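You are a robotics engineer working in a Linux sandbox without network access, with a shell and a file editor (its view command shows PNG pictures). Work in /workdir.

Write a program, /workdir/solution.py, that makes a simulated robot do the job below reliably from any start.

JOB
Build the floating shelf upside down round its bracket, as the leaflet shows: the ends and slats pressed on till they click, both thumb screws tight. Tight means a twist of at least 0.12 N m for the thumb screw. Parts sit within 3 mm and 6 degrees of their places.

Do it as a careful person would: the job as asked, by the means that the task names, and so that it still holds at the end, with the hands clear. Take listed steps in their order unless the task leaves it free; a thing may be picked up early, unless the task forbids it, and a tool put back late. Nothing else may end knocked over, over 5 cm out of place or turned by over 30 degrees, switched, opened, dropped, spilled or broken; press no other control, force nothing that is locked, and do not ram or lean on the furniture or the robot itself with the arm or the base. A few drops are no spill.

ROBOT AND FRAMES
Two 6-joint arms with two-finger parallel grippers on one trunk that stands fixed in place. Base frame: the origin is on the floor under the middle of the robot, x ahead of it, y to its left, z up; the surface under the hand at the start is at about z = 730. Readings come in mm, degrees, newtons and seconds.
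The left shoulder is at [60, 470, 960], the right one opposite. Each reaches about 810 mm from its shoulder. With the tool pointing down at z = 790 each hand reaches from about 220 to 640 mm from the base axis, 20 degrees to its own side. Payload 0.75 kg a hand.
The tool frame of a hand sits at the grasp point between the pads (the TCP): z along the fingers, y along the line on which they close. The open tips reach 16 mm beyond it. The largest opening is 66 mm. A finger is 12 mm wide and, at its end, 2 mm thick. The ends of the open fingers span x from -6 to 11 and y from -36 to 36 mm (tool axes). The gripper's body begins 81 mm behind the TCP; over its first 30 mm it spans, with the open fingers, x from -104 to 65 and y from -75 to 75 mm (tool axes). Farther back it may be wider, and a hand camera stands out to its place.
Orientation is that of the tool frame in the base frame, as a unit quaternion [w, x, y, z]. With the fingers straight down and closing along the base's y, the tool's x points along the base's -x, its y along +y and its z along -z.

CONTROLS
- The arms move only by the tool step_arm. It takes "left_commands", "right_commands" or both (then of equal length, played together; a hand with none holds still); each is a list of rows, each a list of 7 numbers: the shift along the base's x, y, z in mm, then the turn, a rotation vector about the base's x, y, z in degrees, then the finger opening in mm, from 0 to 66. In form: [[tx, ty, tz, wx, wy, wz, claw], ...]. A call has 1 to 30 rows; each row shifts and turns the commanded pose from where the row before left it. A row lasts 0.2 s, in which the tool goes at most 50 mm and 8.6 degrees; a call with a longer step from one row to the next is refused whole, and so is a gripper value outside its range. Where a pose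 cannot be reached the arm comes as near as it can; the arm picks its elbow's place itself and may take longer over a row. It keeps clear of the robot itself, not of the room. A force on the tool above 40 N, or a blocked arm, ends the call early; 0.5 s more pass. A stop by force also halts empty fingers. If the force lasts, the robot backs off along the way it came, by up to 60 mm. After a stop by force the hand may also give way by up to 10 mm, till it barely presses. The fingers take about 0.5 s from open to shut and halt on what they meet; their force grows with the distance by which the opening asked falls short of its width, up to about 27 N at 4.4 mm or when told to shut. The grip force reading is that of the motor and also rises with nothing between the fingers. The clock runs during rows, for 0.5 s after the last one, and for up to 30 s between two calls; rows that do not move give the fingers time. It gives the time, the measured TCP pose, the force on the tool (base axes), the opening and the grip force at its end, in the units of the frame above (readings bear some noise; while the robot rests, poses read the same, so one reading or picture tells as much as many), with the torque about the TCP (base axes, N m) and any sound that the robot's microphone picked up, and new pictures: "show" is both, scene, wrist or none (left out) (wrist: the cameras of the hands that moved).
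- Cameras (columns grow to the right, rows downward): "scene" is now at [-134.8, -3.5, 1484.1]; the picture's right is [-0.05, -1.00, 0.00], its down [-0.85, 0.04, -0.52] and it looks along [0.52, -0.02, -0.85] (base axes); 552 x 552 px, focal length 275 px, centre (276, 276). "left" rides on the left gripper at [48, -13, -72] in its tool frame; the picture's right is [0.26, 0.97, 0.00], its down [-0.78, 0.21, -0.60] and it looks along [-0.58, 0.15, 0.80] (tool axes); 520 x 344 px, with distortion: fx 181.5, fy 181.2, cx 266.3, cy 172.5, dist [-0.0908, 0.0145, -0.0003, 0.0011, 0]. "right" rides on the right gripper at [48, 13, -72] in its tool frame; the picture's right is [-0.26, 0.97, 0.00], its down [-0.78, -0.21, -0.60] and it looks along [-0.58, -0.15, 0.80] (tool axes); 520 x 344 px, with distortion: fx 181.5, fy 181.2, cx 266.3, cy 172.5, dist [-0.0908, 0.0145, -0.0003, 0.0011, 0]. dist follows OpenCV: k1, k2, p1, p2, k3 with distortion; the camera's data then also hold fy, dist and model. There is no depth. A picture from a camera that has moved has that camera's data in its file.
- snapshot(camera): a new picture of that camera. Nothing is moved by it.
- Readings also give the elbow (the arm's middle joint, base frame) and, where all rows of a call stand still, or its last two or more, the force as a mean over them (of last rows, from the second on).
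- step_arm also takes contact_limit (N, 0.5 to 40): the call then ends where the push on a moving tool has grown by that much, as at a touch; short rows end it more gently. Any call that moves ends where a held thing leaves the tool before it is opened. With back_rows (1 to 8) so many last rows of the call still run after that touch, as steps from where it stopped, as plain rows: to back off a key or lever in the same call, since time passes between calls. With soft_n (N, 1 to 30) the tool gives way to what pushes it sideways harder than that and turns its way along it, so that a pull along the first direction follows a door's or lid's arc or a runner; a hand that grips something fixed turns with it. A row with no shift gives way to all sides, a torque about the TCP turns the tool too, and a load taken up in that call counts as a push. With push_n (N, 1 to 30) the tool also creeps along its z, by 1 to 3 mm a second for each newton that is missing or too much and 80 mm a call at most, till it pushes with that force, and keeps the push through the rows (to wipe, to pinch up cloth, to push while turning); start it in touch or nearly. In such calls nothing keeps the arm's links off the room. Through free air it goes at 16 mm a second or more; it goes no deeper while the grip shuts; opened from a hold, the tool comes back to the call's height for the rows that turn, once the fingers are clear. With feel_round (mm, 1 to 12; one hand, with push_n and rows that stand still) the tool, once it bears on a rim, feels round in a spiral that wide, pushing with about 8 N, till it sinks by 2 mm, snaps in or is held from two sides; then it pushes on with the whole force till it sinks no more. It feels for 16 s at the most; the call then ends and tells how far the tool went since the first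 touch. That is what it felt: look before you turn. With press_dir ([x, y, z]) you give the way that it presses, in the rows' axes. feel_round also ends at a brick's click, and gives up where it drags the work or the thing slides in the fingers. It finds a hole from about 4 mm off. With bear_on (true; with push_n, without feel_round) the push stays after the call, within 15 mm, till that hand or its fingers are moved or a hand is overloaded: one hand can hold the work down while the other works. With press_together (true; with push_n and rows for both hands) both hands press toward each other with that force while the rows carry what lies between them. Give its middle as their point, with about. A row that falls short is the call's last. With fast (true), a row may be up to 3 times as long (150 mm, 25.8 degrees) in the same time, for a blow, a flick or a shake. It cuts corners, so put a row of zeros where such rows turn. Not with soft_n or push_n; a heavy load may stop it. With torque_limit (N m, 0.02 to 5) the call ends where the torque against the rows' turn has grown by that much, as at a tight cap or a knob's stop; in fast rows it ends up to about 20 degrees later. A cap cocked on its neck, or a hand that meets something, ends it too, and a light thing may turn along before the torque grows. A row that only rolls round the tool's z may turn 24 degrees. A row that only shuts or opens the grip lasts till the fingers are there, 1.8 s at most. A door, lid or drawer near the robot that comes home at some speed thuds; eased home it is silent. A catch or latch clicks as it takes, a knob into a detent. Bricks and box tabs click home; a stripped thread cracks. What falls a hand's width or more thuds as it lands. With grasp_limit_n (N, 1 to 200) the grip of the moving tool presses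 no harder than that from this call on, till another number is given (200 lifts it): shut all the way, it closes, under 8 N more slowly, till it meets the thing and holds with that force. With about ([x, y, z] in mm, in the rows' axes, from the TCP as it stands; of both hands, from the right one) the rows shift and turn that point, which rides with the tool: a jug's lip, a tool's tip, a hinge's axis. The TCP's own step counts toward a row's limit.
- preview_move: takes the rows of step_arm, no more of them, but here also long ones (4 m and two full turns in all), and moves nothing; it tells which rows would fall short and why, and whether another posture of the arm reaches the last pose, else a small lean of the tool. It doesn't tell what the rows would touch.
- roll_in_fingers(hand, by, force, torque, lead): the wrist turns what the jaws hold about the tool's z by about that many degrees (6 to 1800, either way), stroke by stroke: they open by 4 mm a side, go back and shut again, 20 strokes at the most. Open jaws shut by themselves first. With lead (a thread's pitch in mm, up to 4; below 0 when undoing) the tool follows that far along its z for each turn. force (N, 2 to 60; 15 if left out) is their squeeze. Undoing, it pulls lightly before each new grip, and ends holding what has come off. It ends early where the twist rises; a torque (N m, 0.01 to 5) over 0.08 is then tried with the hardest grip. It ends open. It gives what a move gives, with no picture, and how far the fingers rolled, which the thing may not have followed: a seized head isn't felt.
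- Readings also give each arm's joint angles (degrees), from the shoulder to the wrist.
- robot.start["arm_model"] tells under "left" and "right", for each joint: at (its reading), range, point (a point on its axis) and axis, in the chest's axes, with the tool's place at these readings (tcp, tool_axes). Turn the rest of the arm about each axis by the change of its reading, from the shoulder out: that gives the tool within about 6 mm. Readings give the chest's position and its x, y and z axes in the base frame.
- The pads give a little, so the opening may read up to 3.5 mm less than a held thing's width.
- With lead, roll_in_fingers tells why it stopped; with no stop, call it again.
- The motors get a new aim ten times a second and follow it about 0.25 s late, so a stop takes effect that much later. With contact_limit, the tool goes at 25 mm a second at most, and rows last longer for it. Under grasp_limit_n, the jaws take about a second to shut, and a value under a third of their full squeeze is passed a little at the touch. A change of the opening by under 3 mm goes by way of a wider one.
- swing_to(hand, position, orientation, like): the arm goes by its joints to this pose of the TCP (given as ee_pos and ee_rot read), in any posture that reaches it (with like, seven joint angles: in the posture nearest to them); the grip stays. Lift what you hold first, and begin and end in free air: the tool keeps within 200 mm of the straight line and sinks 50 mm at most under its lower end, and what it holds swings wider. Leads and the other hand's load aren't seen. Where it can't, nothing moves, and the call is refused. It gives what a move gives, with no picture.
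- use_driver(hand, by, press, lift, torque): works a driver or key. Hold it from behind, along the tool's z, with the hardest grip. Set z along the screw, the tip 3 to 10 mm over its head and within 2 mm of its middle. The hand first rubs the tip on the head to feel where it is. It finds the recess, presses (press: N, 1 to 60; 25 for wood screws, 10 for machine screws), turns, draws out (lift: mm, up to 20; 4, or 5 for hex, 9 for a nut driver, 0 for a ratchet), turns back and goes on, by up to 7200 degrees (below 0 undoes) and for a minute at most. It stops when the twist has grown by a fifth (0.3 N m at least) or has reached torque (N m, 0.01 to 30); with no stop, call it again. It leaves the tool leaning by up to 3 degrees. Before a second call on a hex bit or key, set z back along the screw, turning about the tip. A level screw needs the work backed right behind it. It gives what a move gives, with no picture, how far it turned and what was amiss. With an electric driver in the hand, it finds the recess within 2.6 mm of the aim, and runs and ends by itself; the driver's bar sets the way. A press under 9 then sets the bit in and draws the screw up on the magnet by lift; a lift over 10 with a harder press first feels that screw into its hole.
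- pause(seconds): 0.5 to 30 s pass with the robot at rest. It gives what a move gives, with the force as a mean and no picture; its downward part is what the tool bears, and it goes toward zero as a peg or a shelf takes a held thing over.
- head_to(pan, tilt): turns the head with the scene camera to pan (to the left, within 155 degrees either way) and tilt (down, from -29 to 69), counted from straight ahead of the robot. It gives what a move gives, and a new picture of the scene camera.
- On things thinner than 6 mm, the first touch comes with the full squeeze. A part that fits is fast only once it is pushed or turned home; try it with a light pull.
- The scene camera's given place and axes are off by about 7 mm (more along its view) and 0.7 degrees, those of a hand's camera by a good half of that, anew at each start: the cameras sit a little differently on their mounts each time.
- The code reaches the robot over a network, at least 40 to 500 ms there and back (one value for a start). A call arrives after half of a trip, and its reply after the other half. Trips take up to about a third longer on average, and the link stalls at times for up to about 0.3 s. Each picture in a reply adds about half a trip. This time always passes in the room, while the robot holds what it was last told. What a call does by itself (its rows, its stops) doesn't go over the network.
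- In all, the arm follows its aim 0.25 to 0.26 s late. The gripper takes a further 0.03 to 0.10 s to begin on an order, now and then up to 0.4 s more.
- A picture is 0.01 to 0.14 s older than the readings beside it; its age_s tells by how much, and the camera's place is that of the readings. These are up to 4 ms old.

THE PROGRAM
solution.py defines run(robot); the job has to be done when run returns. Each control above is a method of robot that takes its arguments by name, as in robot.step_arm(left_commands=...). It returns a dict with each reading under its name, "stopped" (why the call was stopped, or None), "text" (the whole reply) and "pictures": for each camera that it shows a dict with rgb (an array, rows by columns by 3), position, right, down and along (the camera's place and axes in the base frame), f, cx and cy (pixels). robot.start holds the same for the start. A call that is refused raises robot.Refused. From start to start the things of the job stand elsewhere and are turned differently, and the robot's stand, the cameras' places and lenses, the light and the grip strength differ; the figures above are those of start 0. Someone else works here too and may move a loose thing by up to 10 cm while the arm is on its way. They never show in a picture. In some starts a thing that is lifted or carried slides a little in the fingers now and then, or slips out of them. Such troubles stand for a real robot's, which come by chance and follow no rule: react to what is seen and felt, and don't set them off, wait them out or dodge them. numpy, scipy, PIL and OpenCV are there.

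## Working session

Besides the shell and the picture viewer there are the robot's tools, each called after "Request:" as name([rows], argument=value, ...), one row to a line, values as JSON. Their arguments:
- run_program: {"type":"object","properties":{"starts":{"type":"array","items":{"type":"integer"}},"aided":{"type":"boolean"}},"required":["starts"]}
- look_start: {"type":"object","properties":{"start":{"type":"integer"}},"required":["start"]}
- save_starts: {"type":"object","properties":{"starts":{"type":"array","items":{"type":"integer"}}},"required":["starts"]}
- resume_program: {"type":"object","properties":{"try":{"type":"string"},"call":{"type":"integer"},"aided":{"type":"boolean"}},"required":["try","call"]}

Start 0 reads:
t: 0.0
left_ee_pos: [376.1, 182.7, 997.5]
left_ee_rot: [-0.005, 0.0, 1.0, 0.004]
left_force: [-0.5, 0.3, 0.7]
left_ft_torque: [-0.01, 0.02, -0.02]
left_gripper_width: 66.0
left_grip_force: 0.0
left_joint angles: [42.3, 14.4, 0.0, 82.9, 0.1, 83.4, 42.2]
left_elbow: [155.5, 379.1, 1236.2]
right_ee_pos: [276.0, -89.7, 1067.9]
right_ee_rot: [-0.003, -0.001, 1.0, -0.006]
right_force: [0.1, -0.4, 0.7]
right_ft_torque: [0.01, -0.03, -0.03]
right_gripper_width: 66.0
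right_grip_force: 0.1
right_joint angles: [60.4, 16.5, 0.0, 66.4, 0.0, 97.9, 60.3]
right_elbow: [126.2, -345.2, 1231.8]
chest position: [-0.1, -0.1, 960.0]
chest axes: [[1.0, 0.0004, 0.0], [-0.0004, 1.0, 0.0], [0.0, 0.0, 1.0]]
head pan, tilt: [-2.7, 58.7]
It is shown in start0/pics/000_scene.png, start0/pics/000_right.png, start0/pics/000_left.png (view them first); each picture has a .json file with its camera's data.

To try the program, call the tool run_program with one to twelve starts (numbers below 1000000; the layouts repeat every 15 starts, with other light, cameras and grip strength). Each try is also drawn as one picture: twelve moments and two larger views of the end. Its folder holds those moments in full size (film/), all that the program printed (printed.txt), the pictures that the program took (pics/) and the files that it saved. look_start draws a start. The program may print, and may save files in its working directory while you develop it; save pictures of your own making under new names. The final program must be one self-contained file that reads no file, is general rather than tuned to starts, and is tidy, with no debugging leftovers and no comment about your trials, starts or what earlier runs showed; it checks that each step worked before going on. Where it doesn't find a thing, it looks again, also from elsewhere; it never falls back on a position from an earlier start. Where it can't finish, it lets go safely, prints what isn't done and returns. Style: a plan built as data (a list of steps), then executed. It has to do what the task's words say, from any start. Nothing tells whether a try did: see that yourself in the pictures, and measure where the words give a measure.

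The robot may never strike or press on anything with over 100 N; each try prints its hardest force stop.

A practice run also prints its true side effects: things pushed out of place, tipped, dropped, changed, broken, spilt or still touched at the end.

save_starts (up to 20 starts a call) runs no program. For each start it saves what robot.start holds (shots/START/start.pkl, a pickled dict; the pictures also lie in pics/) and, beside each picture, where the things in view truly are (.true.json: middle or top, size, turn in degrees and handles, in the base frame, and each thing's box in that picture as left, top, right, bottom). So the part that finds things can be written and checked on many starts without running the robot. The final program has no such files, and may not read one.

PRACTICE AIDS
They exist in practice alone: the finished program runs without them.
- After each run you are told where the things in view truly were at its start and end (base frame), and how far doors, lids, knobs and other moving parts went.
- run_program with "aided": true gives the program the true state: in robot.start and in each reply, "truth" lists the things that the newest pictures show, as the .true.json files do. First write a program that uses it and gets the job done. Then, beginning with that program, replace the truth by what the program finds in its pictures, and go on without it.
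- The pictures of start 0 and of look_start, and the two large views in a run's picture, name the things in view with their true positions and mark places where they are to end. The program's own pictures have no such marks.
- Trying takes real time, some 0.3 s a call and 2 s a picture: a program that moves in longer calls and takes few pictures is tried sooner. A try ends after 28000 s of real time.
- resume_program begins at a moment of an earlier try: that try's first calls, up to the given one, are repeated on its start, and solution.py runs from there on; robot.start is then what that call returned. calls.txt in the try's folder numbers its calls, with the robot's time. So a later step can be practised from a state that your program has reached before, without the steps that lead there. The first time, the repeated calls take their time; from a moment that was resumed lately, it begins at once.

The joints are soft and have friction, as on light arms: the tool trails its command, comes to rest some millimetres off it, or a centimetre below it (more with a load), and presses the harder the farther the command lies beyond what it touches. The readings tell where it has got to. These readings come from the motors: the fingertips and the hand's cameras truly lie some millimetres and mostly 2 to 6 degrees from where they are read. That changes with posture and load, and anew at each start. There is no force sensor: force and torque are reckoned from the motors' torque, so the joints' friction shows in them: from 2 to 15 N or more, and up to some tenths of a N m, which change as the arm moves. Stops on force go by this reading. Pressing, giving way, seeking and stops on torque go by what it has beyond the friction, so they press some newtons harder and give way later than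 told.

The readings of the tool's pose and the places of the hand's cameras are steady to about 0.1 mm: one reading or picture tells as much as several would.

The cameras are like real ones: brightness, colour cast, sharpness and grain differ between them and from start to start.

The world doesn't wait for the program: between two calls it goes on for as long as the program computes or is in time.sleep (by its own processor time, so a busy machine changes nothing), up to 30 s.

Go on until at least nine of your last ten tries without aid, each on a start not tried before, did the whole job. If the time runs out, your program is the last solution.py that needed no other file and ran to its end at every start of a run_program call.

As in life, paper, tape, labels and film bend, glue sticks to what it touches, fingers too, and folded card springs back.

```bash
cd /workdir; ls -laR . | head -50; cat start0/pics/*.json; nproc; free -g; python3 -V
```

```text
.:
total 16
drwxr-xr-x  4 agent agent 4096 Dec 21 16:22 .
drwxr-xr-x 22 root  root  4096 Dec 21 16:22 ..
drwxr-xr-x  2 agent agent 4096 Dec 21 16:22 pics
drwxr-xr-x  3 agent agent 4096 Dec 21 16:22 start0

./pics:
total 8
drwxr-xr-x 2 agent agent 4096 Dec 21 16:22 .
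drwxr-xr-x 4 agent agent 4096 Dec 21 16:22 ..

./start0:
total 12
drwxr-xr-x 3 agent agent 4096 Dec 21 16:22 .
drwxr-xr-x 4 agent agent 4096 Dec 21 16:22 ..
drwxr-xr-x 2 agent agent 4096 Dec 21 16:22 pics

./start0/pics:
total 936
drwxr-xr-x 2 agent agent   4096 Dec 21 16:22 .
drwxr-xr-x 3 agent agent   4096 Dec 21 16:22 ..
-rw-r--r-- 1 agent agent    275 Jan  1  1970 000_left.json
-rw-r--r-- 1 agent agent 247583 Jan  1  1970 000_left.png
-rw-r--r-- 1 agent agent    277 Jan  1  1970 000_right.json
-rw-r--r-- 1 agent agent 260300 Jan  1  1970 000_right.png
-rw-r--r-- 1 agent agent    196 Jan  1  1970 000_scene.json
-rw-r--r-- 1 agent agent 422698 Jan  1  1970 000_scene.png
{"position": [328.1, 168.5, 1070.4], "right": [-0.2547, 0.9669, 0.0103], "down": [0.7826, 0.1998, 0.5896], "along": [0.5681, 0.1583, -0.8077], "f": 181.5, "cx": 266.3, "cy": 172.5, "fy": 181.2, "dist": [-0.0908, 0.0145, -0.0003, 0.0011, 0], "model": "radial", "age_s": 0.036}{"position": [228.7, -76.3, 1140.7], "right": [0.2554, 0.9667, -0.0142], "down": [0.7802, -0.1973, 0.5937], "along": [0.5711, -0.1627, -0.8046], "f": 181.5, "cx": 266.3, "cy": 172.5, "fy": 181.2, "dist": [-0.0908, 0.0145, -0.0003, 0.0011, 0], "model": "radial", "age_s": 0.027}{"position": [-134.8, -3.5, 1484.1], "right": [-0.047, -0.9989, 0.0], "down": [-0.8537, 0.0402, -0.5192], "along": [0.5187, -0.0244, -0.8546], "f": 275.4, "cx": 276.0, "cy": 276.0, "age_s": 0.046}2
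               total        used        free      shared  buff/cache   available
Mem:               3           0           3           0           0           3
Swap:              0           0           0
Python 3.13.15
```

View /workdir/start0/pics/000_scene.png

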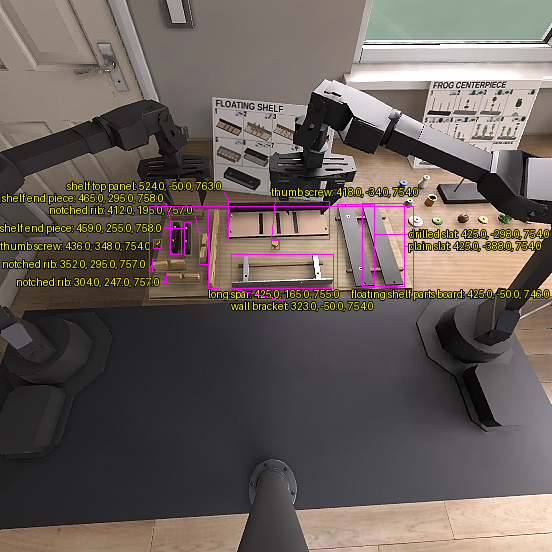

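View /workdir/start0/pics/000_right.png

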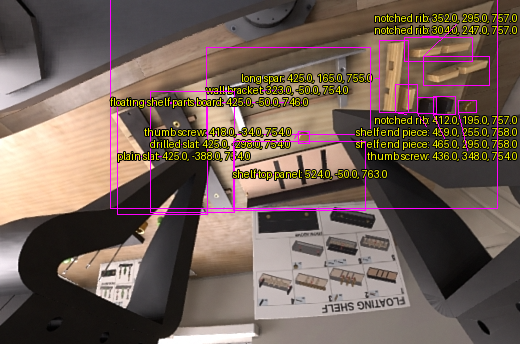

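View /workdir/start0/pics/000_left.png

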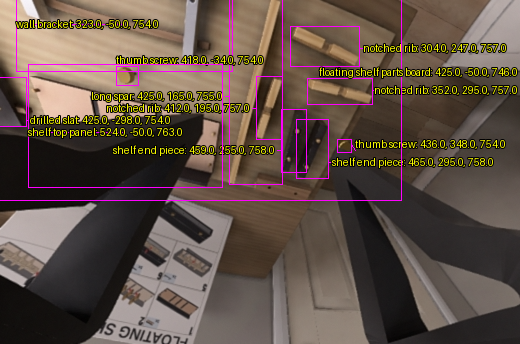

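Request:
save_starts(starts=[0,1,2,3,4,5,6,7,8,9,10,11,12,13,14])

```text
shots/0: start.pkl, pics/000_scene.true.json, pics/000_right.true.json, pics/000_left.true.json
shots/1: start.pkl, pics/000_scene.true.json, pics/000_right.true.json, pics/000_left.true.json
shots/2: start.pkl, pics/000_scene.true.json, pics/000_right.true.json, pics/000_left.true.json
shots/3: start.pkl, pics/000_scene.true.json, pics/000_right.true.json, pics/000_left.true.json
shots/4: start.pkl, pics/000_scene.true.json, pics/000_right.true.json, pics/000_left.true.json
shots/5: start.pkl, pics/000_scene.true.json, pics/000_right.true.json, pics/000_left.true.json
shots/6: start.pkl, pics/000_scene.true.json, pics/000_right.true.json, pics/000_left.true.json
shots/7: start.pkl, pics/000_scene.true.json, pics/000_right.true.json, pics/000_left.true.json
shots/8: start.pkl, pics/000_scene.true.json, pics/000_right.true.json, pics/000_left.true.json
shots/9: start.pkl, pics/000_scene.true.json, pics/000_right.true.json, pics/000_left.true.json
shots/10: start.pkl, pics/000_scene.true.json, pics/000_right.true.json, pics/000_left.true.json
shots/11: start.pkl, pics/000_scene.true.json, pics/000_right.true.json, pics/000_left.true.json
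shots/12: start.pkl, pics/000_scene.true.json, pics/000_right.true.json, pics/000_left.true.json
shots/13: start.pkl, pics/000_scene.true.json, pics/000_right.true.json, pics/000_left.true.json
shots/14: start.pkl, pics/000_scene.true.json, pics/000_right.true.json, pics/000_left.true.json
```

Request:
look_start(start=1)

```text
t: 0.0
left_ee_pos: [403.2, 421.9, 1071.5]
left_ee_rot: [-0.004, 0.0, 1.0, 0.001]
left_force: [-0.4, 0.1, 0.2]
left_ft_torque: [-0.01, -0.02, -0.01]
left_gripper_width: 65.9
left_grip_force: 0.1
left_joint angles: [8.0, -2.1, 0.0, 90.3, 0.0, 92.4, 7.9]
left_elbow: [108.9, 462.4, 1261.9]
right_ee_pos: [353.1, -13.8, 952.8]
right_ee_rot: [-0.004, -0.001, 1.0, -0.007]
right_force: [0.9, 1.2, 0.0]
right_ft_torque: [0.01, 0.04, 0.0]
right_gripper_width: 66.1
right_grip_force: 0.1
right_joint angles: [57.3, 42.2, 0.0, 45.8, 0.0, 92.9, 57.1]
right_elbow: [191.8, -263.4, 1141.0]
chest position: [-0.0, 0.1, 959.9]
chest axes: [[1.0, 0.0, 0.0], [0.0, 1.0, 0.0], [0.0, 0.0, 1.0]]
head pan, tilt: [6.1, 46.7]
pictures: runs/002_start1/pics/000_scene.png, runs/002_start1/pics/000_right.png, runs/002_start1/pics/000_left.png
```

```bash
cd /workdir; ls -R shots/0 runs; python3 -c "
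import json
d=json.load(open('shots/0/pics/000_scene.true.json'))
print(type(d))
if isinstance(d,dict):
    for k,v in d.items():
        if isinstance(v,list):
            print(k)
            for x in v: print('  ',x)
        else: print(k,v)
else:
    for x in d: print(x)
"
python3 -c "
import pickle
d=pickle.load(open('shots/0/start.pkl','rb'))
for k,v in d.items():
    if k!='pictures': print(k,':',v)
for k,v in d['pictures'].items(): print(k,{a:(b if a!='rgb' else b.shape) for a,b in v.items()})
"; pip list 2>/dev/null
```

```text
runs:
002_start1

runs/002_start1:
pics

runs/002_start1/pics:
000_left.json
000_left.png
000_right.json
000_right.png
000_scene.json
000_scene.png

shots/0:
pics
start.pkl

shots/0/pics:
000_left.json
000_left.png
000_left.true.json
000_right.json
000_right.png
000_right.true.json
000_scene.json
000_scene.png
000_scene.true.json
<class 'dict'>
time_s 0.0
things
   {'name': 'notched rib', 'centre': [412.0, 195.0, 757.0], 'size': [12.0, 96.0, 37.0], 'yaw': -92.0, 'tilt': 0, 'foot_top_z': [739.0, 776.0], 'box': [199, 233, 209, 264]}
   {'name': 'notched rib', 'centre': [304.0, 247.0, 757.0], 'size': [12.0, 96.0, 37.0], 'yaw': -4.0, 'tilt': 0, 'foot_top_z': [739.0, 776.0], 'box': [166, 273, 201, 283]}
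   {'name': 'notched rib', 'centre': [352.0, 295.0, 757.0], 'size': [12.0, 96.0, 37.0], 'yaw': -175.0, 'tilt': 0, 'foot_top_z': [739.0, 776.0], 'box': [152, 259, 187, 271]}
   {'name': 'long spar', 'centre': [425.0, 165.0, 755.0], 'size': [300.0, 12.0, 32.0], 'yaw': 0.0, 'tilt': 0, 'foot_top_z': [739.0, 771.0], 'box': [208, 209, 219, 288]}
   {'name': 'wall bracket', 'centre': [323.0, -50.0, 754.0], 'size': [304.0, 100.0, 31.0], 'yaw': -90.0, 'tilt': 0, 'foot_top_z': [739.0, 770.0], 'box': [231, 254, 333, 288]}
   {'name': 'shelf end piece', 'centre': [459.0, 255.0, 758.0], 'size': [14.0, 111.0, 38.0], 'yaw': 96.0, 'tilt': 0, 'foot_top_z': [739.0, 776.0], 'box': [184, 222, 191, 255]}
   {'name': 'shelf end piece', 'centre': [465.0, 295.0, 758.0], 'size': [14.0, 111.0, 38.0], 'yaw': -88.0, 'tilt': 0, 'foot_top_z': [739.0, 776.0], 'box': [170, 221, 181, 254]}
   {'name': 'plain slat', 'centre': [425.0, -388.0, 754.0], 'size': [340.0, 55.0, 6.0], 'yaw': 0.0, 'tilt': 0, 'foot_top_z': [751.0, 757.0], 'box': [362, 203, 404, 286]}
   {'name': 'drilled slat', 'centre': [425.0, -298.0, 754.0], 'size': [340.0, 55.0, 6.0], 'yaw': 0.0, 'tilt': 0, 'foot_top_z': [751.0, 757.0], 'box': [337, 204, 374, 287]}
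   {'name': 'thumb screw', 'centre': [436.0, 348.0, 754.0], 'size': [23.0, 23.0, 31.0], 'yaw': -176.0, 'tilt': 0, 'foot_top_z': [739.0, 770.0], 'box': [153, 239, 161, 248]}
   {'name': 'thumb screw', 'centre': [418.0, -34.0, 754.0], 'size': [23.0, 23.0, 31.0], 'yaw': -84.0, 'tilt': 0, 'foot_top_z': [739.0, 770.0], 'box': [271, 240, 279, 249]}
   {'name': 'floating shelf parts board', 'centre': [425.0, -50.0, 746.0], 'size': [800.0, 350.0, 33.0], 'yaw': -90.0, 'tilt': 0, 'foot_top_z': [730.0, 763.0], 'box': [149, 206, 413, 299]}
   {'name': 'shelf top panel', 'centre': [524.0, -50.0, 763.0], 'size': [340.0, 120.0, 48.0], 'yaw': -90.0, 'tilt': 0, 'foot_top_z': [739.0, 787.0], 'box': [228, 201, 329, 239]}
stopped : None
text : t: 0.0
left_ee_pos: [376.1, 182.7, 997.5]
left_ee_rot: [-0.005, 0.0, 1.0, 0.004]
left_force: [-0.5, 0.3, 0.7]
left_ft_torque: [-0.01, 0.02, -0.02]
left_gripper_width: 66.0
left_grip_force: 0.0
left_joint angles: [42.3, 14.4, 0.0, 82.9, 0.1, 83.4, 42.2]
left_elbow: [155.5, 379.1, 1236.2]
right_ee_pos: [276.0, -89.7, 1067.9]
right_ee_rot: [-0.003, -0.001, 1.0, -0.006]
right_force: [0.1, -0.4, 0.7]
right_ft_torque: [0.01, -0.03, -0.03]
right_gripper_width: 66.0
right_grip_force: 0.1
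right_joint angles: [60.4, 16.5, 0.0, 66.4, 0.0, 97.9, 60.3]
right_elbow: [126.2, -345.2, 1231.8]
chest position: [-0.1, -0.1, 960.0]
chest axes: [[1.0, 0.0004, 0.0], [-0.0004, 1.0, 0.0], [0.0, 0.0, 1.0]]
head pan, tilt: [-2.7, 58.7]
t : 0.0
left_ee_pos : [376.1, 182.7, 997.5]
left_ee_rot : [-0.005, 0.0, 1.0, 0.004]
left_force : [-0.5, 0.3, 0.7]
left_ft_torque : [-0.01, 0.02, -0.02]
left_gripper_width : 66.0
left_grip_force : 0.0
left_joint angles : [42.3, 14.4, 0.0, 82.9, 0.1, 83.4, 42.2]
left_elbow : [155.5, 379.1, 1236.2]
right_ee_pos : [276.0, -89.7, 1067.9]
right_ee_rot : [-0.003, -0.001, 1.0, -0.006]
right_force : [0.1, -0.4, 0.7]
right_ft_torque : [0.01, -0.03, -0.03]
right_gripper_width : 66.0
right_grip_force : 0.1
right_joint angles : [60.4, 16.5, 0.0, 66.4, 0.0, 97.9, 60.3]
right_elbow : [126.2, -345.2, 1231.8]
chest position : [-0.1, -0.1, 960.0]
chest axes : [[1.0, 0.0004, 0.0], [-0.0004, 1.0, 0.0], [0.0, 0.0, 1.0]]
head pan, tilt : [-2.7, 58.7]
arm_model : {'left': {'at': [42.26, 14.43, 0.0, 82.91, 0.05, 83.44, 42.18], 'range': [[-175.0, 175.0], [-104.0, 70.0], [0.0, 0.0], [2.0, 178.0], [-175.0, 175.0], [-105.0, 126.0], [-175.0, 175.0]], 'point': [[60.0, 470.0, -48.0], [60.0, 470.0, 0.0], [60.0, 470.0, 0.0], [158.0, 380.9, 275.7], [304.8, 247.5, 250.1], [378.2, 180.8, 237.3], [377.1, 181.7, 132.6]], 'axis': [[0.0, 0.0, -1.0], [0.6725, 0.7401, 0.0], [0.0, 0.0, 0.0], [0.6725, 0.7401, 0.0], [-0.7341, 0.6669, 0.1279], [0.6724, 0.7402, -0.0009], [0.0108, -0.0085, 0.9999]], 'slides': [False, False, False, False, False, False, False], 'tcp': [376.2, 182.6, 37.6], 'tool_axes': [[-1.0, 0.0004, 0.01], [0.0005, 1.0, 0.0085], [-0.01, 0.0085, -0.9999]]}, 'right': {'at': [60.39, 16.51, 0.0, 66.42, -0.01, 97.86, 60.26], 'range': [[-175.0, 175.0], [-104.0, 70.0], [0.0, 0.0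], [2.0, 178.0], [-175.0, 175.0], [-105.0, 126.0], [-175.0, 175.0]], 'point': [[60.0, -470.0, -48.1], [60.0, -470.0, 0.0], [60.0, -470.0, 0.0], [130.3, -346.2, 270.7], [228.4, -173.7, 295.3], [277.4, -87.4, 307.6], [276.7, -88.7, 202.9]], 'axis': [[0.0, 0.0, 1.0], [-0.8694, 0.494, 0.0], [0.0, 0.0, 0.0], [-0.8694, 0.494, 0.0], [0.4903, 0.8628, 0.123], [-0.8694, 0.4941, -0.0002], [-0.0067, -0.0121, -0.9999]], 'slides': [False, False, False, False, False, False, False], 'tcp': [276.2, -89.8, 107.9], 'tool_axes': [[-1.0, -0.0015, 0.0059], [-0.0016, 0.9999, -0.0121], [-0.0059, -0.0121, -0.9999]]}}
scene {'position': array([-134.8,   -3.5, 1484.1]), 'right': array([-0.047 , -0.9989,  0.    ]), 'down': array([-0.8537,  0.0402, -0.5192]), 'along': array([ 0.5187, -0.0244, -0.8546]), 'f': 275.4, 'cx': 276.0, 'cy': 276.0, 'age_s': 0.046, 'rgb': (552, 552, 3)}
right {'position': array([ 228.7,  -76.3, 1140.7]), 'right': array([ 0.2554,  0.9667, -0.0142]), 'down': array([ 0.7802, -0.1973,  0.5937]), 'along': array([ 0.5711, -0.1627, -0.8046]), 'f': 181.5, 'cx': 266.3, 'cy': 172.5, 'fy': 181.2, 'dist': array([-0.0908,  0.0145, -0.0003,  0.0011,  0.    ]), 'model': 'radial', 'age_s': 0.027, 'rgb': (344, 520, 3)}
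left {'position': array([ 328.1,  168.5, 1070.4]), 'right': array([-0.2547,  0.9669,  0.0103]), 'down': array([0.7826, 0.1998, 0.5896]), 'along': array([ 0.5681,  0.1583, -0.8077]), 'f': 181.5, 'cx': 266.3, 'cy': 172.5, 'fy': 181.2, 'dist': array([-0.0908,  0.0145, -0.0003,  0.0011,  0.    ]), 'model': 'radial', 'age_s': 0.036, 'rgb': (344, 520, 3)}
```

View /workdir/runs/002_start1/pics/000_scene.png

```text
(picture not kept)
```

```bash
cd /workdir; python3 -c "
import json,pickle
for s in range(15):
    th={}
    for c in ['scene','left','right']:
        d=json.load(open(f'shots/{s}/pics/000_{c}.true.json'))
        for x in d['things']:
            th[(x['name'],tuple(x['centre']))]=x
    p=pickle.load(open(f'shots/{s}/start.pkl','rb'))
    print('---',s,p['left_ee_pos'],p['right_ee_pos'],p['head pan, tilt'],p['pictures']['scene']['position'],p['pictures']['scene']['f'],p['arm_model']['left']['point'][1],p['arm_model']['right']['point'][1], p['chest position'])
    print('; '.join(f\"{k[0].replace('floating shelf','').replace('shelf ','').replace('notched ','')} {[int(a) for a in k[1]]} {x['yaw']:.0f}\" for k,x in sorted(th.items())))
"

```

```text
--- 0 [376.1, 182.7, 997.5] [276.0, -89.7, 1067.9] [-2.7, 58.7] [-134.8   -3.5 1484.1] 275.4 [60.0, 470.0, 0.0] [60.0, -470.0, 0.0] [-0.1, -0.1, 960.0]
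drilled slat [425, -298, 754] 0;  parts board [425, -50, 746] -90; long spar [425, 165, 755] 0; rib [304, 247, 757] -4; rib [352, 295, 757] -175; rib [412, 195, 757] -92; plain slat [425, -388, 754] 0; end piece [459, 255, 758] 96; end piece [465, 295, 758] -88; top panel [524, -50, 763] -90; thumb screw [418, -34, 754] -84; thumb screw [436, 348, 754] -176; wall bracket [323, -50, 754] -90
--- 1 [403.2, 421.9, 1071.5] [353.1, -13.8, 952.8] [6.1, 46.7] [-122.     9.1 1500.7] 247.6 [60.0, 470.0, 0.0] [60.0, -470.0, 0.0] [-0.0, 0.1, 959.9]
drilled slat [425, -198, 754] 0;  leaflet [752, 94, 863] -96;  parts board [425, 50, 746] -90; long spar [425, 265, 755] 0; rib [305, 402, 757] -91; rib [324, 368, 757] -90; rib [415, 118, 757] 180; plain slat [425, -288, 754] 0; end piece [318, 329, 758] -90; end piece [465, 395, 758] -88; top panel [524, 50, 763] -90; thumb screw [414, 232, 754] 92; thumb screw [513, 439, 754] -55; wall bracket [323, 50, 754] -90
--- 2 [423.5, 316.6, 981.1] [287.2, -37.4, 953.7] [-1.0, 53.5] [-1.2850e+02 -1.4000e+00  1.4909e+03] 219.2 [60.0, 470.0, 0.0] [60.0, -470.0, 0.0] [-0.0, -0.0, 960.0]
drilled slat [475, -248, 754] 0;  parts board [475, 0, 746] -90; long spar [443, 221, 755] -178; rib [370, 270, 757] -87; rib [374, 318, 757] -90; rib [378, 366, 757] -93; plain slat [475, -338, 754] 0; end piece [515, 285, 758] -92; end piece [555, 358, 758] 32; top panel [574, 0, 763] -90; thumb screw [484, 104, 754] -85; thumb screw [619, 295, 758] -90; wall bracket [373, 0, 754] -90
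--- 3 [360.1, 316.0, 997.9] [286.8, -37.4, 953.9] [-0.8, 52.4] [-1.2730e+02 -1.1000e+00  1.4924e+03] 225.0 [60.0, 470.0, 0.0] [60.0, -470.0, 0.0] [0.1, 0.0, 960.0]
drilled slat [475, -248, 754] 0;  parts board [475, 0, 746] -90; long spar [451, 219, 755] 180; rib [370, 270, 757] -87; rib [409, 355, 757] 148; rib [466, 103, 757] 16; plain slat [475, -338, 754] 0; end piece [515, 285, 758] -92; end piece [555, 369, 758] 36; top panel [574, 0, 763] -90; thumb screw [450, 179, 754] 173; thumb screw [659, 239, 743] 8; wall bracket [373, 0, 754] -90
--- 4 [427.4, 315.0, 992.6] [348.8, -57.9, 974.0] [-5.6, 54.1] [-129.6   -7.6 1490.1] 207.3 [60.0, 470.0, 0.0] [60.0, -470.0, 0.0] [0.1, 0.2, 959.9]
drilled slat [475, -248, 754] 0;  parts board [475, 0, 746] -90; long spar [278, 230, 736] 89; rib [374, 318, 757] -90; rib [378, 366, 757] -93; rib [436, 264, 757] 120; plain slat [475, -338, 754] 0; end piece [485, 130, 758] 173; end piece [515, 345, 758] -88; top panel [574, 0, 763] -90; thumb screw [520, 225, 754] -153; thumb screw [656, 243, 745] 27; wall bracket [373, 0, 754] -90
--- 5 [366.3, 201.5, 1000.7] [281.4, -68.7, 954.6] [-1.8, 53.4] [-128.4   -2.5 1491.2] 220.5 [60.0, 470.0, 0.0] [60.0, -470.0, 0.0] [0.1, 0.1, 960.0]
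drilled slat [475, -248, 754] 0;  parts board [475, 0, 746] -90; long spar [475, 215, 755] 0; rib [280, 69, 736] -119; rib [391, 353, 757] 86; rib [474, 41, 757] -162; plain slat [475, -338, 754] 0; end piece [515, 285, 758] -92; end piece [515, 345, 758] -88; top panel [574, 0, 763] -90; thumb screw [465, 405, 743] -159; thumb screw [656, 198, 745] 4; wall bracket [373, 0, 754] -90
--- 6 [401.8, 237.7, 1023.5] [333.6, -119.1, 993.0] [-9.5, 53.4] [-129.5  -12.9 1491. ] 207.8 [60.0, 470.0, 0.0] [60.0, -470.0, 0.0] [-0.1, 0.1, 960.0]
drilled slat [475, -348, 754] 0;  parts board [475, -100, 746] -90; long spar [475, 115, 755] 0; rib [305, 268, 757] -7; rib [370, 170, 757] -87; rib [378, 266, 757] -93; plain slat [475, -438, 754] 0; end piece [494, 187, 758] 80; end piece [567, 298, 758] -89; top panel [574, -100, 763] -90; thumb screw [479, 294, 754] -11; thumb screw [545, 241, 754] 87; wall bracket [373, -100, 754] -90
--- 7 [354.1, 223.7, 1051.9] [343.3, -85.4, 1010.8] [-5.5, 43.4] [-116.7   -8.7 1503.7] 271.1 [60.0, 470.0, 0.0] [60.0, -470.0, 0.0] [-0.0, 0.2, 960.0]
drilled slat [475, -348, 754] 0;  parts board [475, -100, 746] -90; long spar [475, 115, 755] 0; rib [371, 240, 757] 89; rib [381, 175, 757] 118; rib [404, 278, 757] -92; plain slat [475, -438, 754] 0; end piece [515, 245, 758] -88; end piece [547, 161, 758] 86; top panel [574, -100, 763] -90; thumb screw [645, 294, 754] 131; thumb screw [655, 235, 743] 12; wall bracket [376, -70, 754] -93
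--- 8 [361.9, 210.1, 997.3] [278.8, -79.3, 1039.7] [-10.5, 46.4] [-115.2  -17.1 1493.2] 241.7 [60.0, 470.0, 0.0] [60.0, -470.0, 0.0] [0.0, -0.1, 959.8]
drilled slat [475, -398, 754] 0;  parts board [475, -150, 746] -90; long spar [475, 65, 755] 0; rib [348, 247, 757] -103; rib [374, 168, 757] -90; rib [464, 191, 757] -179; plain slat [475, -488, 754] 0; end piece [494, 110, 758] -92; end piece [530, 214, 758] -35; top panel [574, -150, 763] -90; thumb screw [451, -75, 754] 0; thumb screw [639, 179, 758] -93; wall bracket [373, -150, 754] -90
--- 9 [381.2, 171.0, 992.5] [332.3, -122.0, 1011.8] [-12.1, 54.7] [-131.5  -16.2 1489.4] 218.2 [60.0, 470.0, 0.0] [60.0, -470.0, 0.0] [-0.0, 0.1, 959.9]
drilled slat [425, -348, 754] 0;  parts board [425, -100, 746] -90; long spar [425, 115, 755] 0; rib [311, 85, 757] 92; rib [324, 218, 757] -90; rib [555, 297, 757] 93; plain slat [425, -438, 754] 0; end piece [415, -144, 758] -157; end piece [474, 195, 758] -76; top panel [524, -100, 763] -90; thumb screw [604, 126, 745] 119; thumb screw [609, 181, 745] 46; wall bracket [323, -100, 754] -90
--- 10 [346.8, 234.9, 1083.8] [288.2, -29.1, 1003.5] [-4.4, 61.0] [-137.8   -5.3 1481.2] 214.3 [60.0, 470.0, 0.0] [60.0, -470.0, 0.0] [-0.3, -0.0, 960.1]
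drilled slat [475, -248, 754] 0;  parts board [475, 0, 746] -90; long spar [475, 215, 755] 0; rib [349, 185, 757] 91; rib [370, 270, 757] -87; rib [378, 366, 757] -93; plain slat [475, -338, 754] 0; end piece [490, 253, 758] -102; end piece [515, 345, 758] -88; top panel [574, 0, 763] -90; thumb screw [329, 146, 754] -98; thumb screw [696, 369, 745] 42; wall bracket [441, -4, 751] -90
--- 11 [451.6, 267.1, 991.3] [334.7, -115.0, 987.4] [-12.1, 62.7] [-141.2  -14.1 1479.2] 230.8 [60.0, 470.0, 0.0] [60.0, -470.0, 0.0] [-0.1, -0.1, 959.8]
drilled slat [425, -348, 754] 0;  leaflet [748, -140, 863] -94;  parts board [425, -100, 746] -90; long spar [425, 115, 755] 0; rib [320, 170, 757] -87; rib [324, 218, 757] -90; rib [482, 293, 757] -77; plain slat [425, -438, 754] 0; end piece [465, 185, 758] -92; end piece [465, 245, 758] -88; top panel [524, -100, 763] -90; thumb screw [569, 195, 758] -90; thumb screw [649, 252, 745] -99; wall bracket [323, -100, 754] -90
--- 12 [386.1, 289.9, 1029.7] [352.0, -38.7, 1008.2] [-2.4, 48.1] [-123.    -3.6 1498.6] 275.0 [60.0, 470.0, 0.0] [60.0, -470.0, 0.0] [-0.0, 0.0, 960.0]
drilled slat [475, -298, 754] 0;  parts board [475, -50, 746] -90; long spar [475, 165, 755] 0; rib [370, 220, 757] -87; rib [374, 268, 757] -90; rib [378, 316, 757] -93; plain slat [475, -388, 754] 0; end piece [515, 235, 758] -92; end piece [515, 295, 758] -88; top panel [574, -50, 763] -90; thumb screw [500, 348, 754] 158; thumb screw [576, 342, 754] -126; wall bracket [373, -50, 754] -90
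--- 13 [307.9, 176.0, 1078.2] [392.2, -143.8, 979.5] [-12.9, 48.9] [-125.8  -18.6 1497.5] 236.8 [60.0, 470.0, 0.0] [60.0, -470.0, 0.0] [-0.0, -0.1, 960.1]
drilled slat [475, -348, 754] 0;  leaflet [805, -130, 863] -92;  parts board [475, -100, 746] -90; long spar [460, 56, 755] -93; rib [304, 120, 757] 9; rib [322, 218, 757] 111; rib [378, 266, 757] -93; plain slat [475, -438, 754] 0; end piece [525, 287, 758] -95; end piece [547, 207, 758] 72; top panel [574, -100, 763] -90; thumb screw [605, 148, 754] -9; thumb screw [638, 299, 754] -89; wall bracket [373, -100, 754] -90
--- 14 [351.8, 226.9, 1077.8] [348.6, -58.7, 993.1] [1.7, 58.1] [-134.     2.2 1484.8] 223.8 [60.0, 470.0, 0.0] [60.0, -470.0, 0.0] [-0.1, -0.1, 960.0]
drilled slat [425, -298, 754] 0;  leaflet [756, 20, 863] -88;  parts board [425, -50, 746] -90; long spar [425, 165, 755] 0; rib [231, 277, 736] -119; rib [326, 262, 757] -67; rib [339, 318, 757] 80; plain slat [425, -388, 754] 0; end piece [433, 19, 758] 9; end piece [453, 330, 758] -57; top panel [524, -50, 763] -90; thumb screw [399, 115, 754] 2; thumb screw [554, 210, 757] -107; wall bracket [323, -50, 754] -90
```

```bash
cd /workdir; python3 -c "
from PIL import Image
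import pickle
ims=[]
W=Image.new('RGB',(3*600,5*300))
for s in range(15):
    p=pickle.load(open(f'shots/{s}/start.pkl','rb'))
    import json
    d=json.load(open(f'shots/{s}/pics/000_scene.true.json'))
    b=[x['box'] for x in d['things'] if 'board' in x['name']][0]
    cx=(b[0]+b[2])//2; cy=(b[1]+b[3])//2-15
    im=Image.fromarray(p['pictures']['scene']['rgb']).crop((cx-150,cy-75,cx+150,cy+75)).resize((600,300),Image.LANCZOS)
    W.paste(im,((s%3)*600,(s//3)*300))
W.save('pics/all.png')
"; which gcc g++ cc; python3 -c "import mujoco" ; python3 -c "import cv2,scipy,numpy;print(cv2.__version__,scipy.__version__,numpy.__version__)"; python3 -c "import matplotlib"; python3 -c "import torch"; python3 -c "import sklearn"
```

```text
4.12.0 1.16.1 2.3.5which: no gcc in (/usr/local/sbin:/usr/local/bin:/usr/sbin:/usr/bin:/sbin:/bin)
which: no g++ in (/usr/local/sbin:/usr/local/bin:/usr/sbin:/usr/bin:/sbin:/bin)
which: no cc in (/usr/local/sbin:/usr/local/bin:/usr/sbin:/usr/bin:/sbin:/bin)
Traceback (most recent call last):
  File "<string>", line 1, in <module>
    import matplotlib
ModuleNotFoundError: No module named 'matplotlib'
Traceback (most recent call last):
  File "<string>", line 1, in <module>
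    import torch
ModuleNotFoundError: No module named 'torch'
Traceback (most recent call last):
  File "<string>", line 1, in <module>
    import sklearn
ModuleNotFoundError: No module named 'sklearn'
```

View /workdir/pics/all.png

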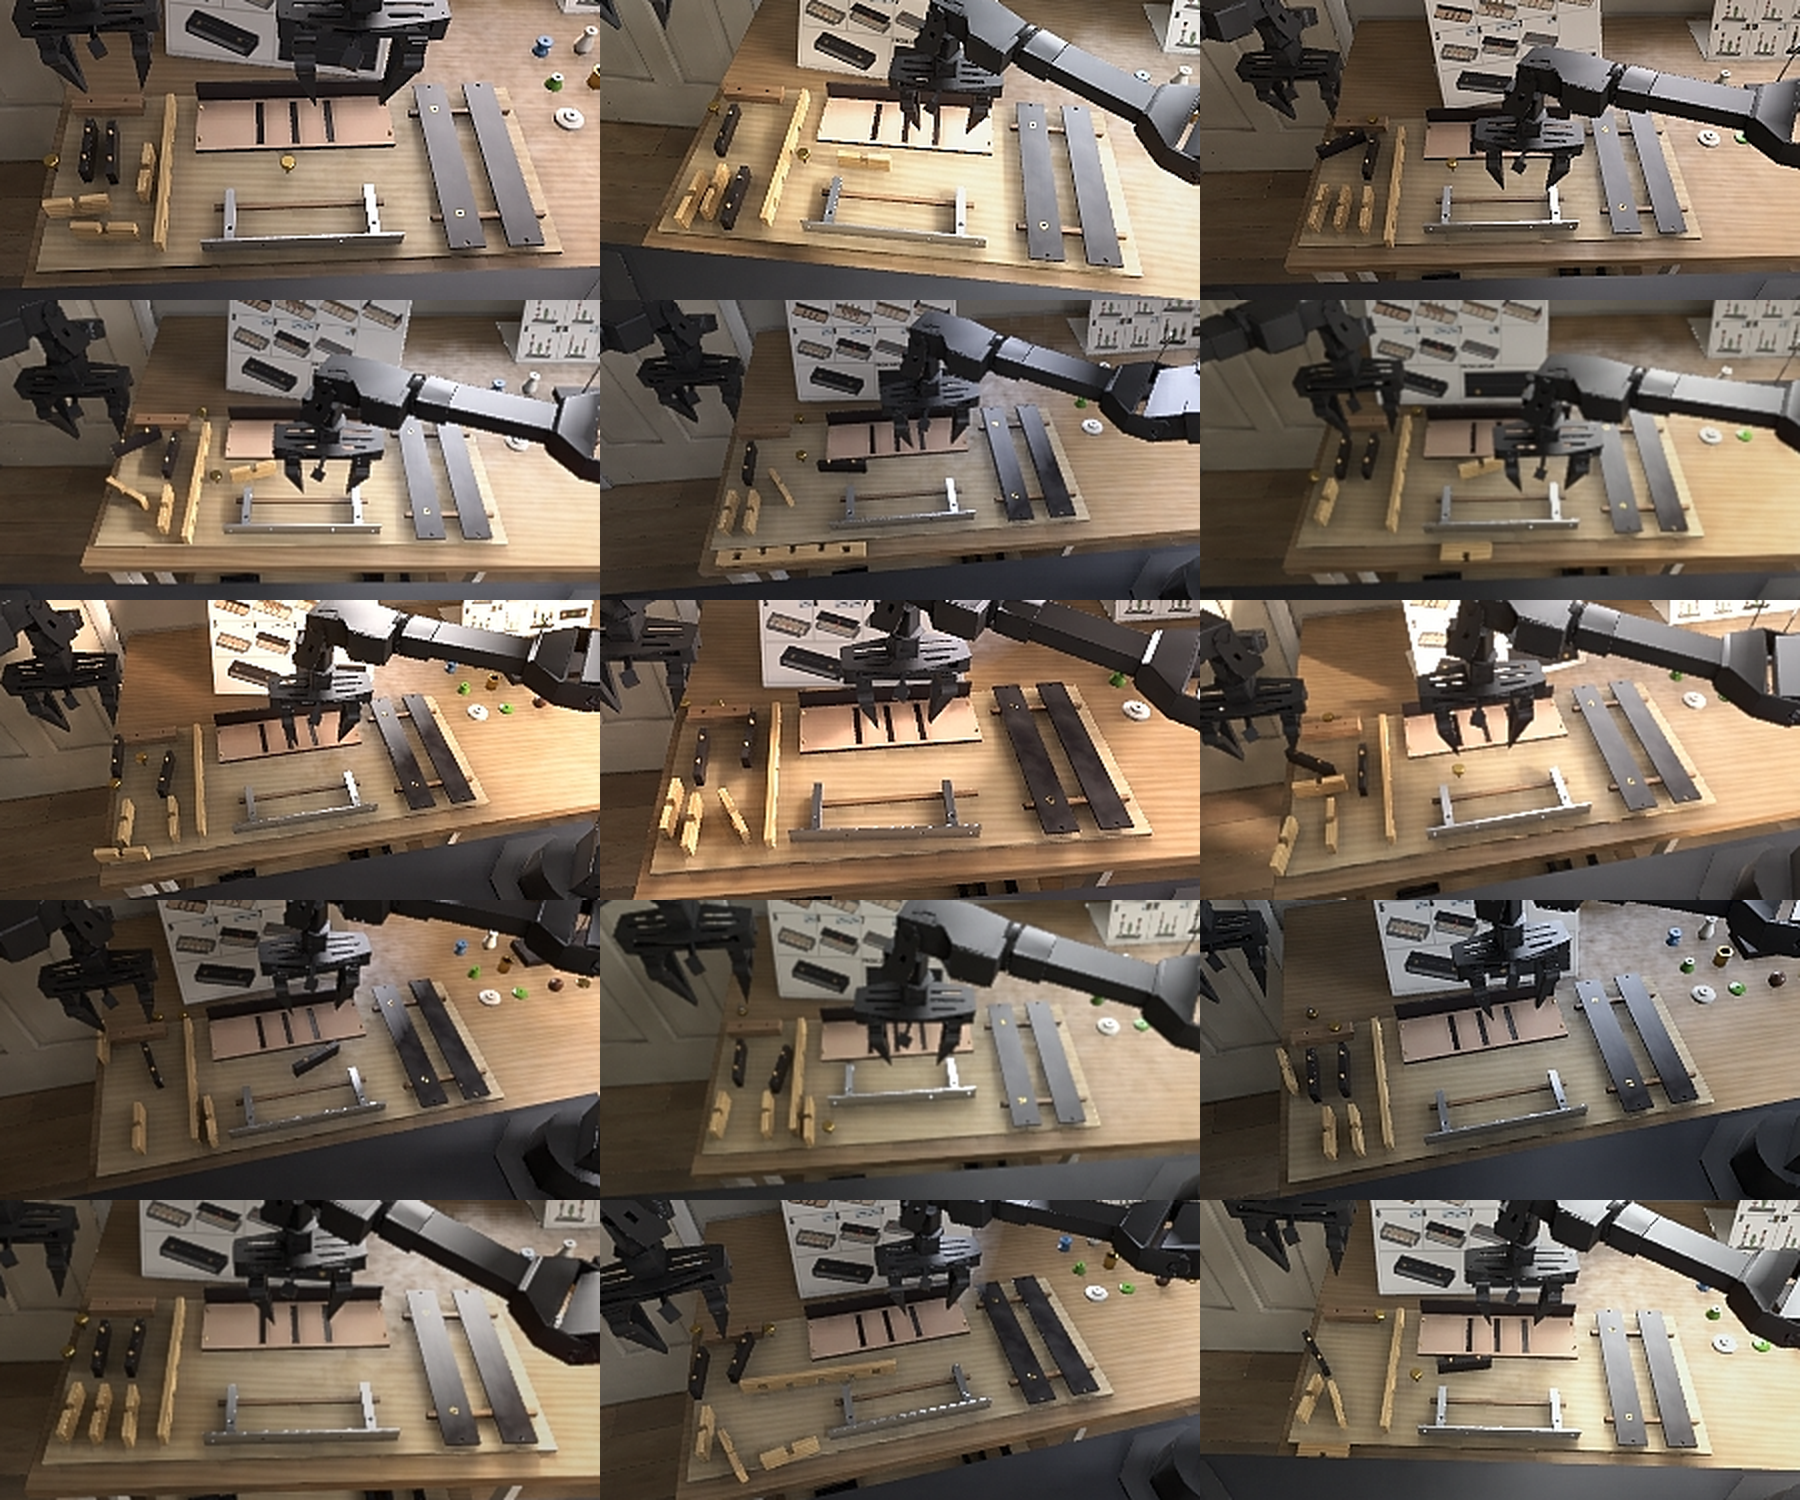

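```bash
mkdir -p /workdir/dev; cd /workdir; cat > dev/base0.py <<'EOF'
import numpy as np, pickle, time, json
from scipy.spatial.transform import Rotation as Rot
def q2R(q): return Rot.from_quat([q[1],q[2],q[3],q[0]]).as_matrix()
def R2q(R):
    q=Rot.from_matrix(R).as_quat(); return [float(q[3]),float(q[0]),float(q[1]),float(q[2])]
DOWN=np.diag([-1.,1,-1])
def rz(a): return Rot.from_euler('z',a,degrees=True).as_matrix()
def ry(a): return Rot.from_euler('y',a,degrees=True).as_matrix()
def rx(a): return Rot.from_euler('x',a,degrees=True).as_matrix()
class B:
    def __init__(s,robot):
        s.r=robot; s.last=robot.start; s.n=0; s.grip={'left':66,'right':66}; s.log=[]
    def pose(s,h): return np.array(s.last[h+'_ee_pos'],float), q2R(s.last[h+'_ee_rot'])
    def go(s,h,p,R,g=None,step=40,**kw):
        if g is not None: s.grip[h]=g
        p0,R0=s.pose(h)
        d=np.array(p,float)-p0; w=Rot.from_matrix(R@R0.T).as_rotvec(degrees=True)
        n=int(max(1,np.ceil(np.linalg.norm(d)/step),np.ceil(np.linalg.norm(w)/8)))
        rows=[[*map(float,d/n),*map(float,w/n),s.grip[h]]]*n
        while rows:
            s.last=s.r.step_arm(**{h+'_commands':rows[:30]},**kw); rows=rows[30:]
        p1,R1=s.pose(h)
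        print('go',h,np.round(p,1),'err',np.round(p1-p,1),np.round(Rot.from_matrix(R1@R.T).as_rotvec(degrees=True),1),s.last['stopped'],'t',s.last['t'],'F',s.last[h+'_force'])
        return s.last
    def snap(s,c,tag=''):
        r=s.r.snapshot(camera=c)
        s.log.append(dict(tag=tag,cam=c,pic=r['pictures'][c],state={k:v for k,v in s.last.items() if k!='pictures'},truth=r.get('truth')))
        return r
    def save(s): pickle.dump(s.log,open('log.pkl','wb'))
EOF
cat dev/base0.py > solution.py; cat >> solution.py <<'EOF'
def run(robot):
    b=B(robot)
    t0=time.time()
    b.go('right',[300,-450,1000],DOWN)
    r=b.snap('scene'); print(r['text']); print(r.keys()); print(r.get('truth'))
    b.go('left',[400,250,1000],DOWN)
    for y in (160,60):
      for z in (930,850):
        b.go('left',[640,y,z+20],ry(-40)@DOWN); print(b.last['text'])
        b.snap('left')
    b.go('left',[560,100,920],ry(-40)@DOWN); b.snap('left')
    b.go('left',[400,400,1000],DOWN)
    b.snap('scene')
    print(time.time()-t0)
    b.save()
EOF
```

```text
(no output)
```

Request:
run_program(starts=[1], aided=true)

```text
start 1: the program ran to its end; ended at 15 s after 15 calls; force stops 0; side effects: none; picture: runs/003_start1/film.png
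truly, at the start (base frame, mm): notched rib middle [415.0, 118.0, 757.0], turned 180.0 degrees; notched rib middle [324.0, 368.0, 757.0], turned -90.0 degrees; notched rib middle [305.0, 402.0, 757.0], turned -91.0 degrees; long spar middle [425.0, 265.0, 755.0], turned 0.0 degrees; wall bracket middle [323.0, 50.0, 754.0], turned -90.0 degrees; shelf end piece middle [318.0, 329.0, 758.0], turned -90.0 degrees; shelf end piece middle [465.0, 395.0, 758.0], turned -88.0 degrees; plain slat middle [425.0, -288.0, 754.0], turned 0.0 degrees; drilled slat middle [425.0, -198.0, 754.0], turned 0.0 degrees; thumb screw middle [414.0, 232.0, 754.0], turned 92.0 degrees; thumb screw middle [513.0, 439.0, 754.0], turned -55.0 degrees; floating shelf parts board middle [425.0, 50.0, 746.0], turned -90.0 degrees; shelf top panel middle [524.0, 50.0, 763.0], turned -90.0 degrees; floating shelf leaflet middle [752.0, 94.0, 863.0], turned -96.0 degrees
truly, at the end (base frame, mm): notched rib middle [415.0, 118.0, 757.0], turned 180.0 degrees; notched rib middle [324.0, 368.0, 757.0], turned -90.0 degrees; notched rib middle [305.0, 402.0, 757.0], turned -91.0 degrees; long spar middle [425.0, 265.0, 755.0], turned 0.0 degrees; wall bracket middle [323.0, 50.0, 754.0], turned -90.0 degrees; shelf end piece middle [318.0, 329.0, 758.0], turned -90.0 degrees; shelf end piece middle [465.0, 395.0, 758.0], turned -88.0 degrees; plain slat middle [425.0, -288.0, 754.0], turned 0.0 degrees; drilled slat middle [425.0, -198.0, 754.0], turned 0.0 degrees; thumb screw middle [414.0, 232.0, 754.0], turned 92.0 degrees; thumb screw middle [513.0, 439.0, 754.0], turned -55.0 degrees; round foot middle [520.0, -445.0, 739.0], turned -90.0 degrees; finial collar middle [520.0, -525.0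, 735.0], turned -90.0 degrees; ball bead middle [520.0, -615.0, 744.0], turned -90.0 degrees; tapered stem middle [610.0, -445.0, 741.0], turned -90.0 degrees; candle cup middle [610.0, -525.0, 747.0], turned -90.0 degrees
 0.0
right_joint angles: [4.4, -20.7, 0.0, 121.4, 1.1, 79.6, 4.2]
right_elbow: [11.9, -475.9, 1260.7]
left joints allow a turn about the tool's z of: [230.0, -120.0]
chest position: [-0.0, 0.1, 959.9]
chest axes: [[1.0, 0.0, 0.0], [0.0, 1.0, 0.0], [0.0, 0.0, 1.0]]
head pan, tilt: [6.1, 46.7]
go left [640  60 950] err [  2.1  24.3 -28.1] [-0.3 -0.3  0. ] None t 9.8 F [1.5, -1.8, 0.9]
t: 9.8
left_ee_pos: [642.1, 84.3, 921.9]
left_ee_rot: [0.345, -0.001, 0.939, -0.002]
left_force: [1.5, -1.8, 0.9]
left_ft_torque: [0.09, 0.01, 0.04]
left_gripper_width: 65.9
left_grip_force: 0.1
left_joint angles: [40.4, 65.8, 0.0, 15.4, -26.6, 68.1, 43.7]
left_elbow: [288.4, 278.9, 1026.7]
left hand out of reach, approached as far as the arm can: row 3 (row 3: the arm is stretched; short by 32.0 mm and 0.0 degrees)
right_ee_pos: [301.9, -447.5, 1006.0]
right_ee_rot: [-0.003, 0.0, 1.0, 0.01]
right_force: [5.8, 0.8, 0.7]
right_ft_torque: [-0.03, -0.12, 0.03]
right_gripper_width: 66.1
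right_grip_force: 0.0
right_joint angles: [4.4, -20.8, 0.0, 121.5, 1.1, 79.6, 4.2]
right_elbow: [9.2, -470.8, 1261.7]
left joints allow a turn about the tool's z of: [220.0, -130.0]
chest position: [-0.0, 0.1, 959.9]
chest axes: [[1.0, 0.0, 0.0], [0.0, 1.0, 0.0], [0.0, 0.0, 1.0]]
head pan, tilt: [6.1, 46.7]
go left [640  60 870] err [-1.1 17.3 32.4] [ 0.2  0.3 -0.4] None t 10.8 F [-4.2, 5.6, 1.3]
t: 10.8
left_ee_pos: [638.9, 77.3, 902.4]
left_ee_rot: [0.34, 0.004, 0.941, 0.0]
left_force: [-4.2, 5.6, 1.3]
left_ft_torque: [-0.05, -0.15, -0.1]
left_gripper_width: 65.9
left_grip_force: 0.1
left_joint angles: [41.0, 68.0, 0.0, 14.6, -26.7, 67.7, 44.0]
left_elbow: [290.9, 273.1, 1016.9]
left hand out of reach, approached as far as the arm can: row 1 (row 1: joint 2 at its end (1 is at the shoulder); short by 9.0 mm and 0.0 degrees)
right_ee_pos: [301.8, -447.5, 1006.0]
right_ee_rot: [-0.003, 0.0, 1.0, 0.01]
right_force: [5.7, 0.9, 0.2]
right_ft_torque: [-0.06, -0.15, 0.0]
right_gripper_width: 66.1
right_grip_force: 0.1
right_joint angles: [4.4, -20.8, 0.0, 121.5, 1.1, 79.6, 4.2]
right_elbow: [9.2, -470.8, 1261.7]
left joints allow a turn about the tool's z of: [220.0, -130.0]
chest position: [-0.0, 0.1, 959.9]
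chest axes: [[1.0, 0.0, 0.0], [0.0, 1.0, 0.0], [0.0, 0.0, 1.0]]
head pan, tilt: [6.1, 46.7]
go left [560 100 920] err [  0.4   1.4 -17.7] [ 1.5  1.7 -0.2] None t 12.4 F [8.9, -8.4, -0.7]
go left [ 400  400 1000] err [ 2.7 -5.3 20.5] [-1.5 -1.6  1.3] None t 14.9 F [7.7, -1.8, 1.0]
14.643203020095825
```

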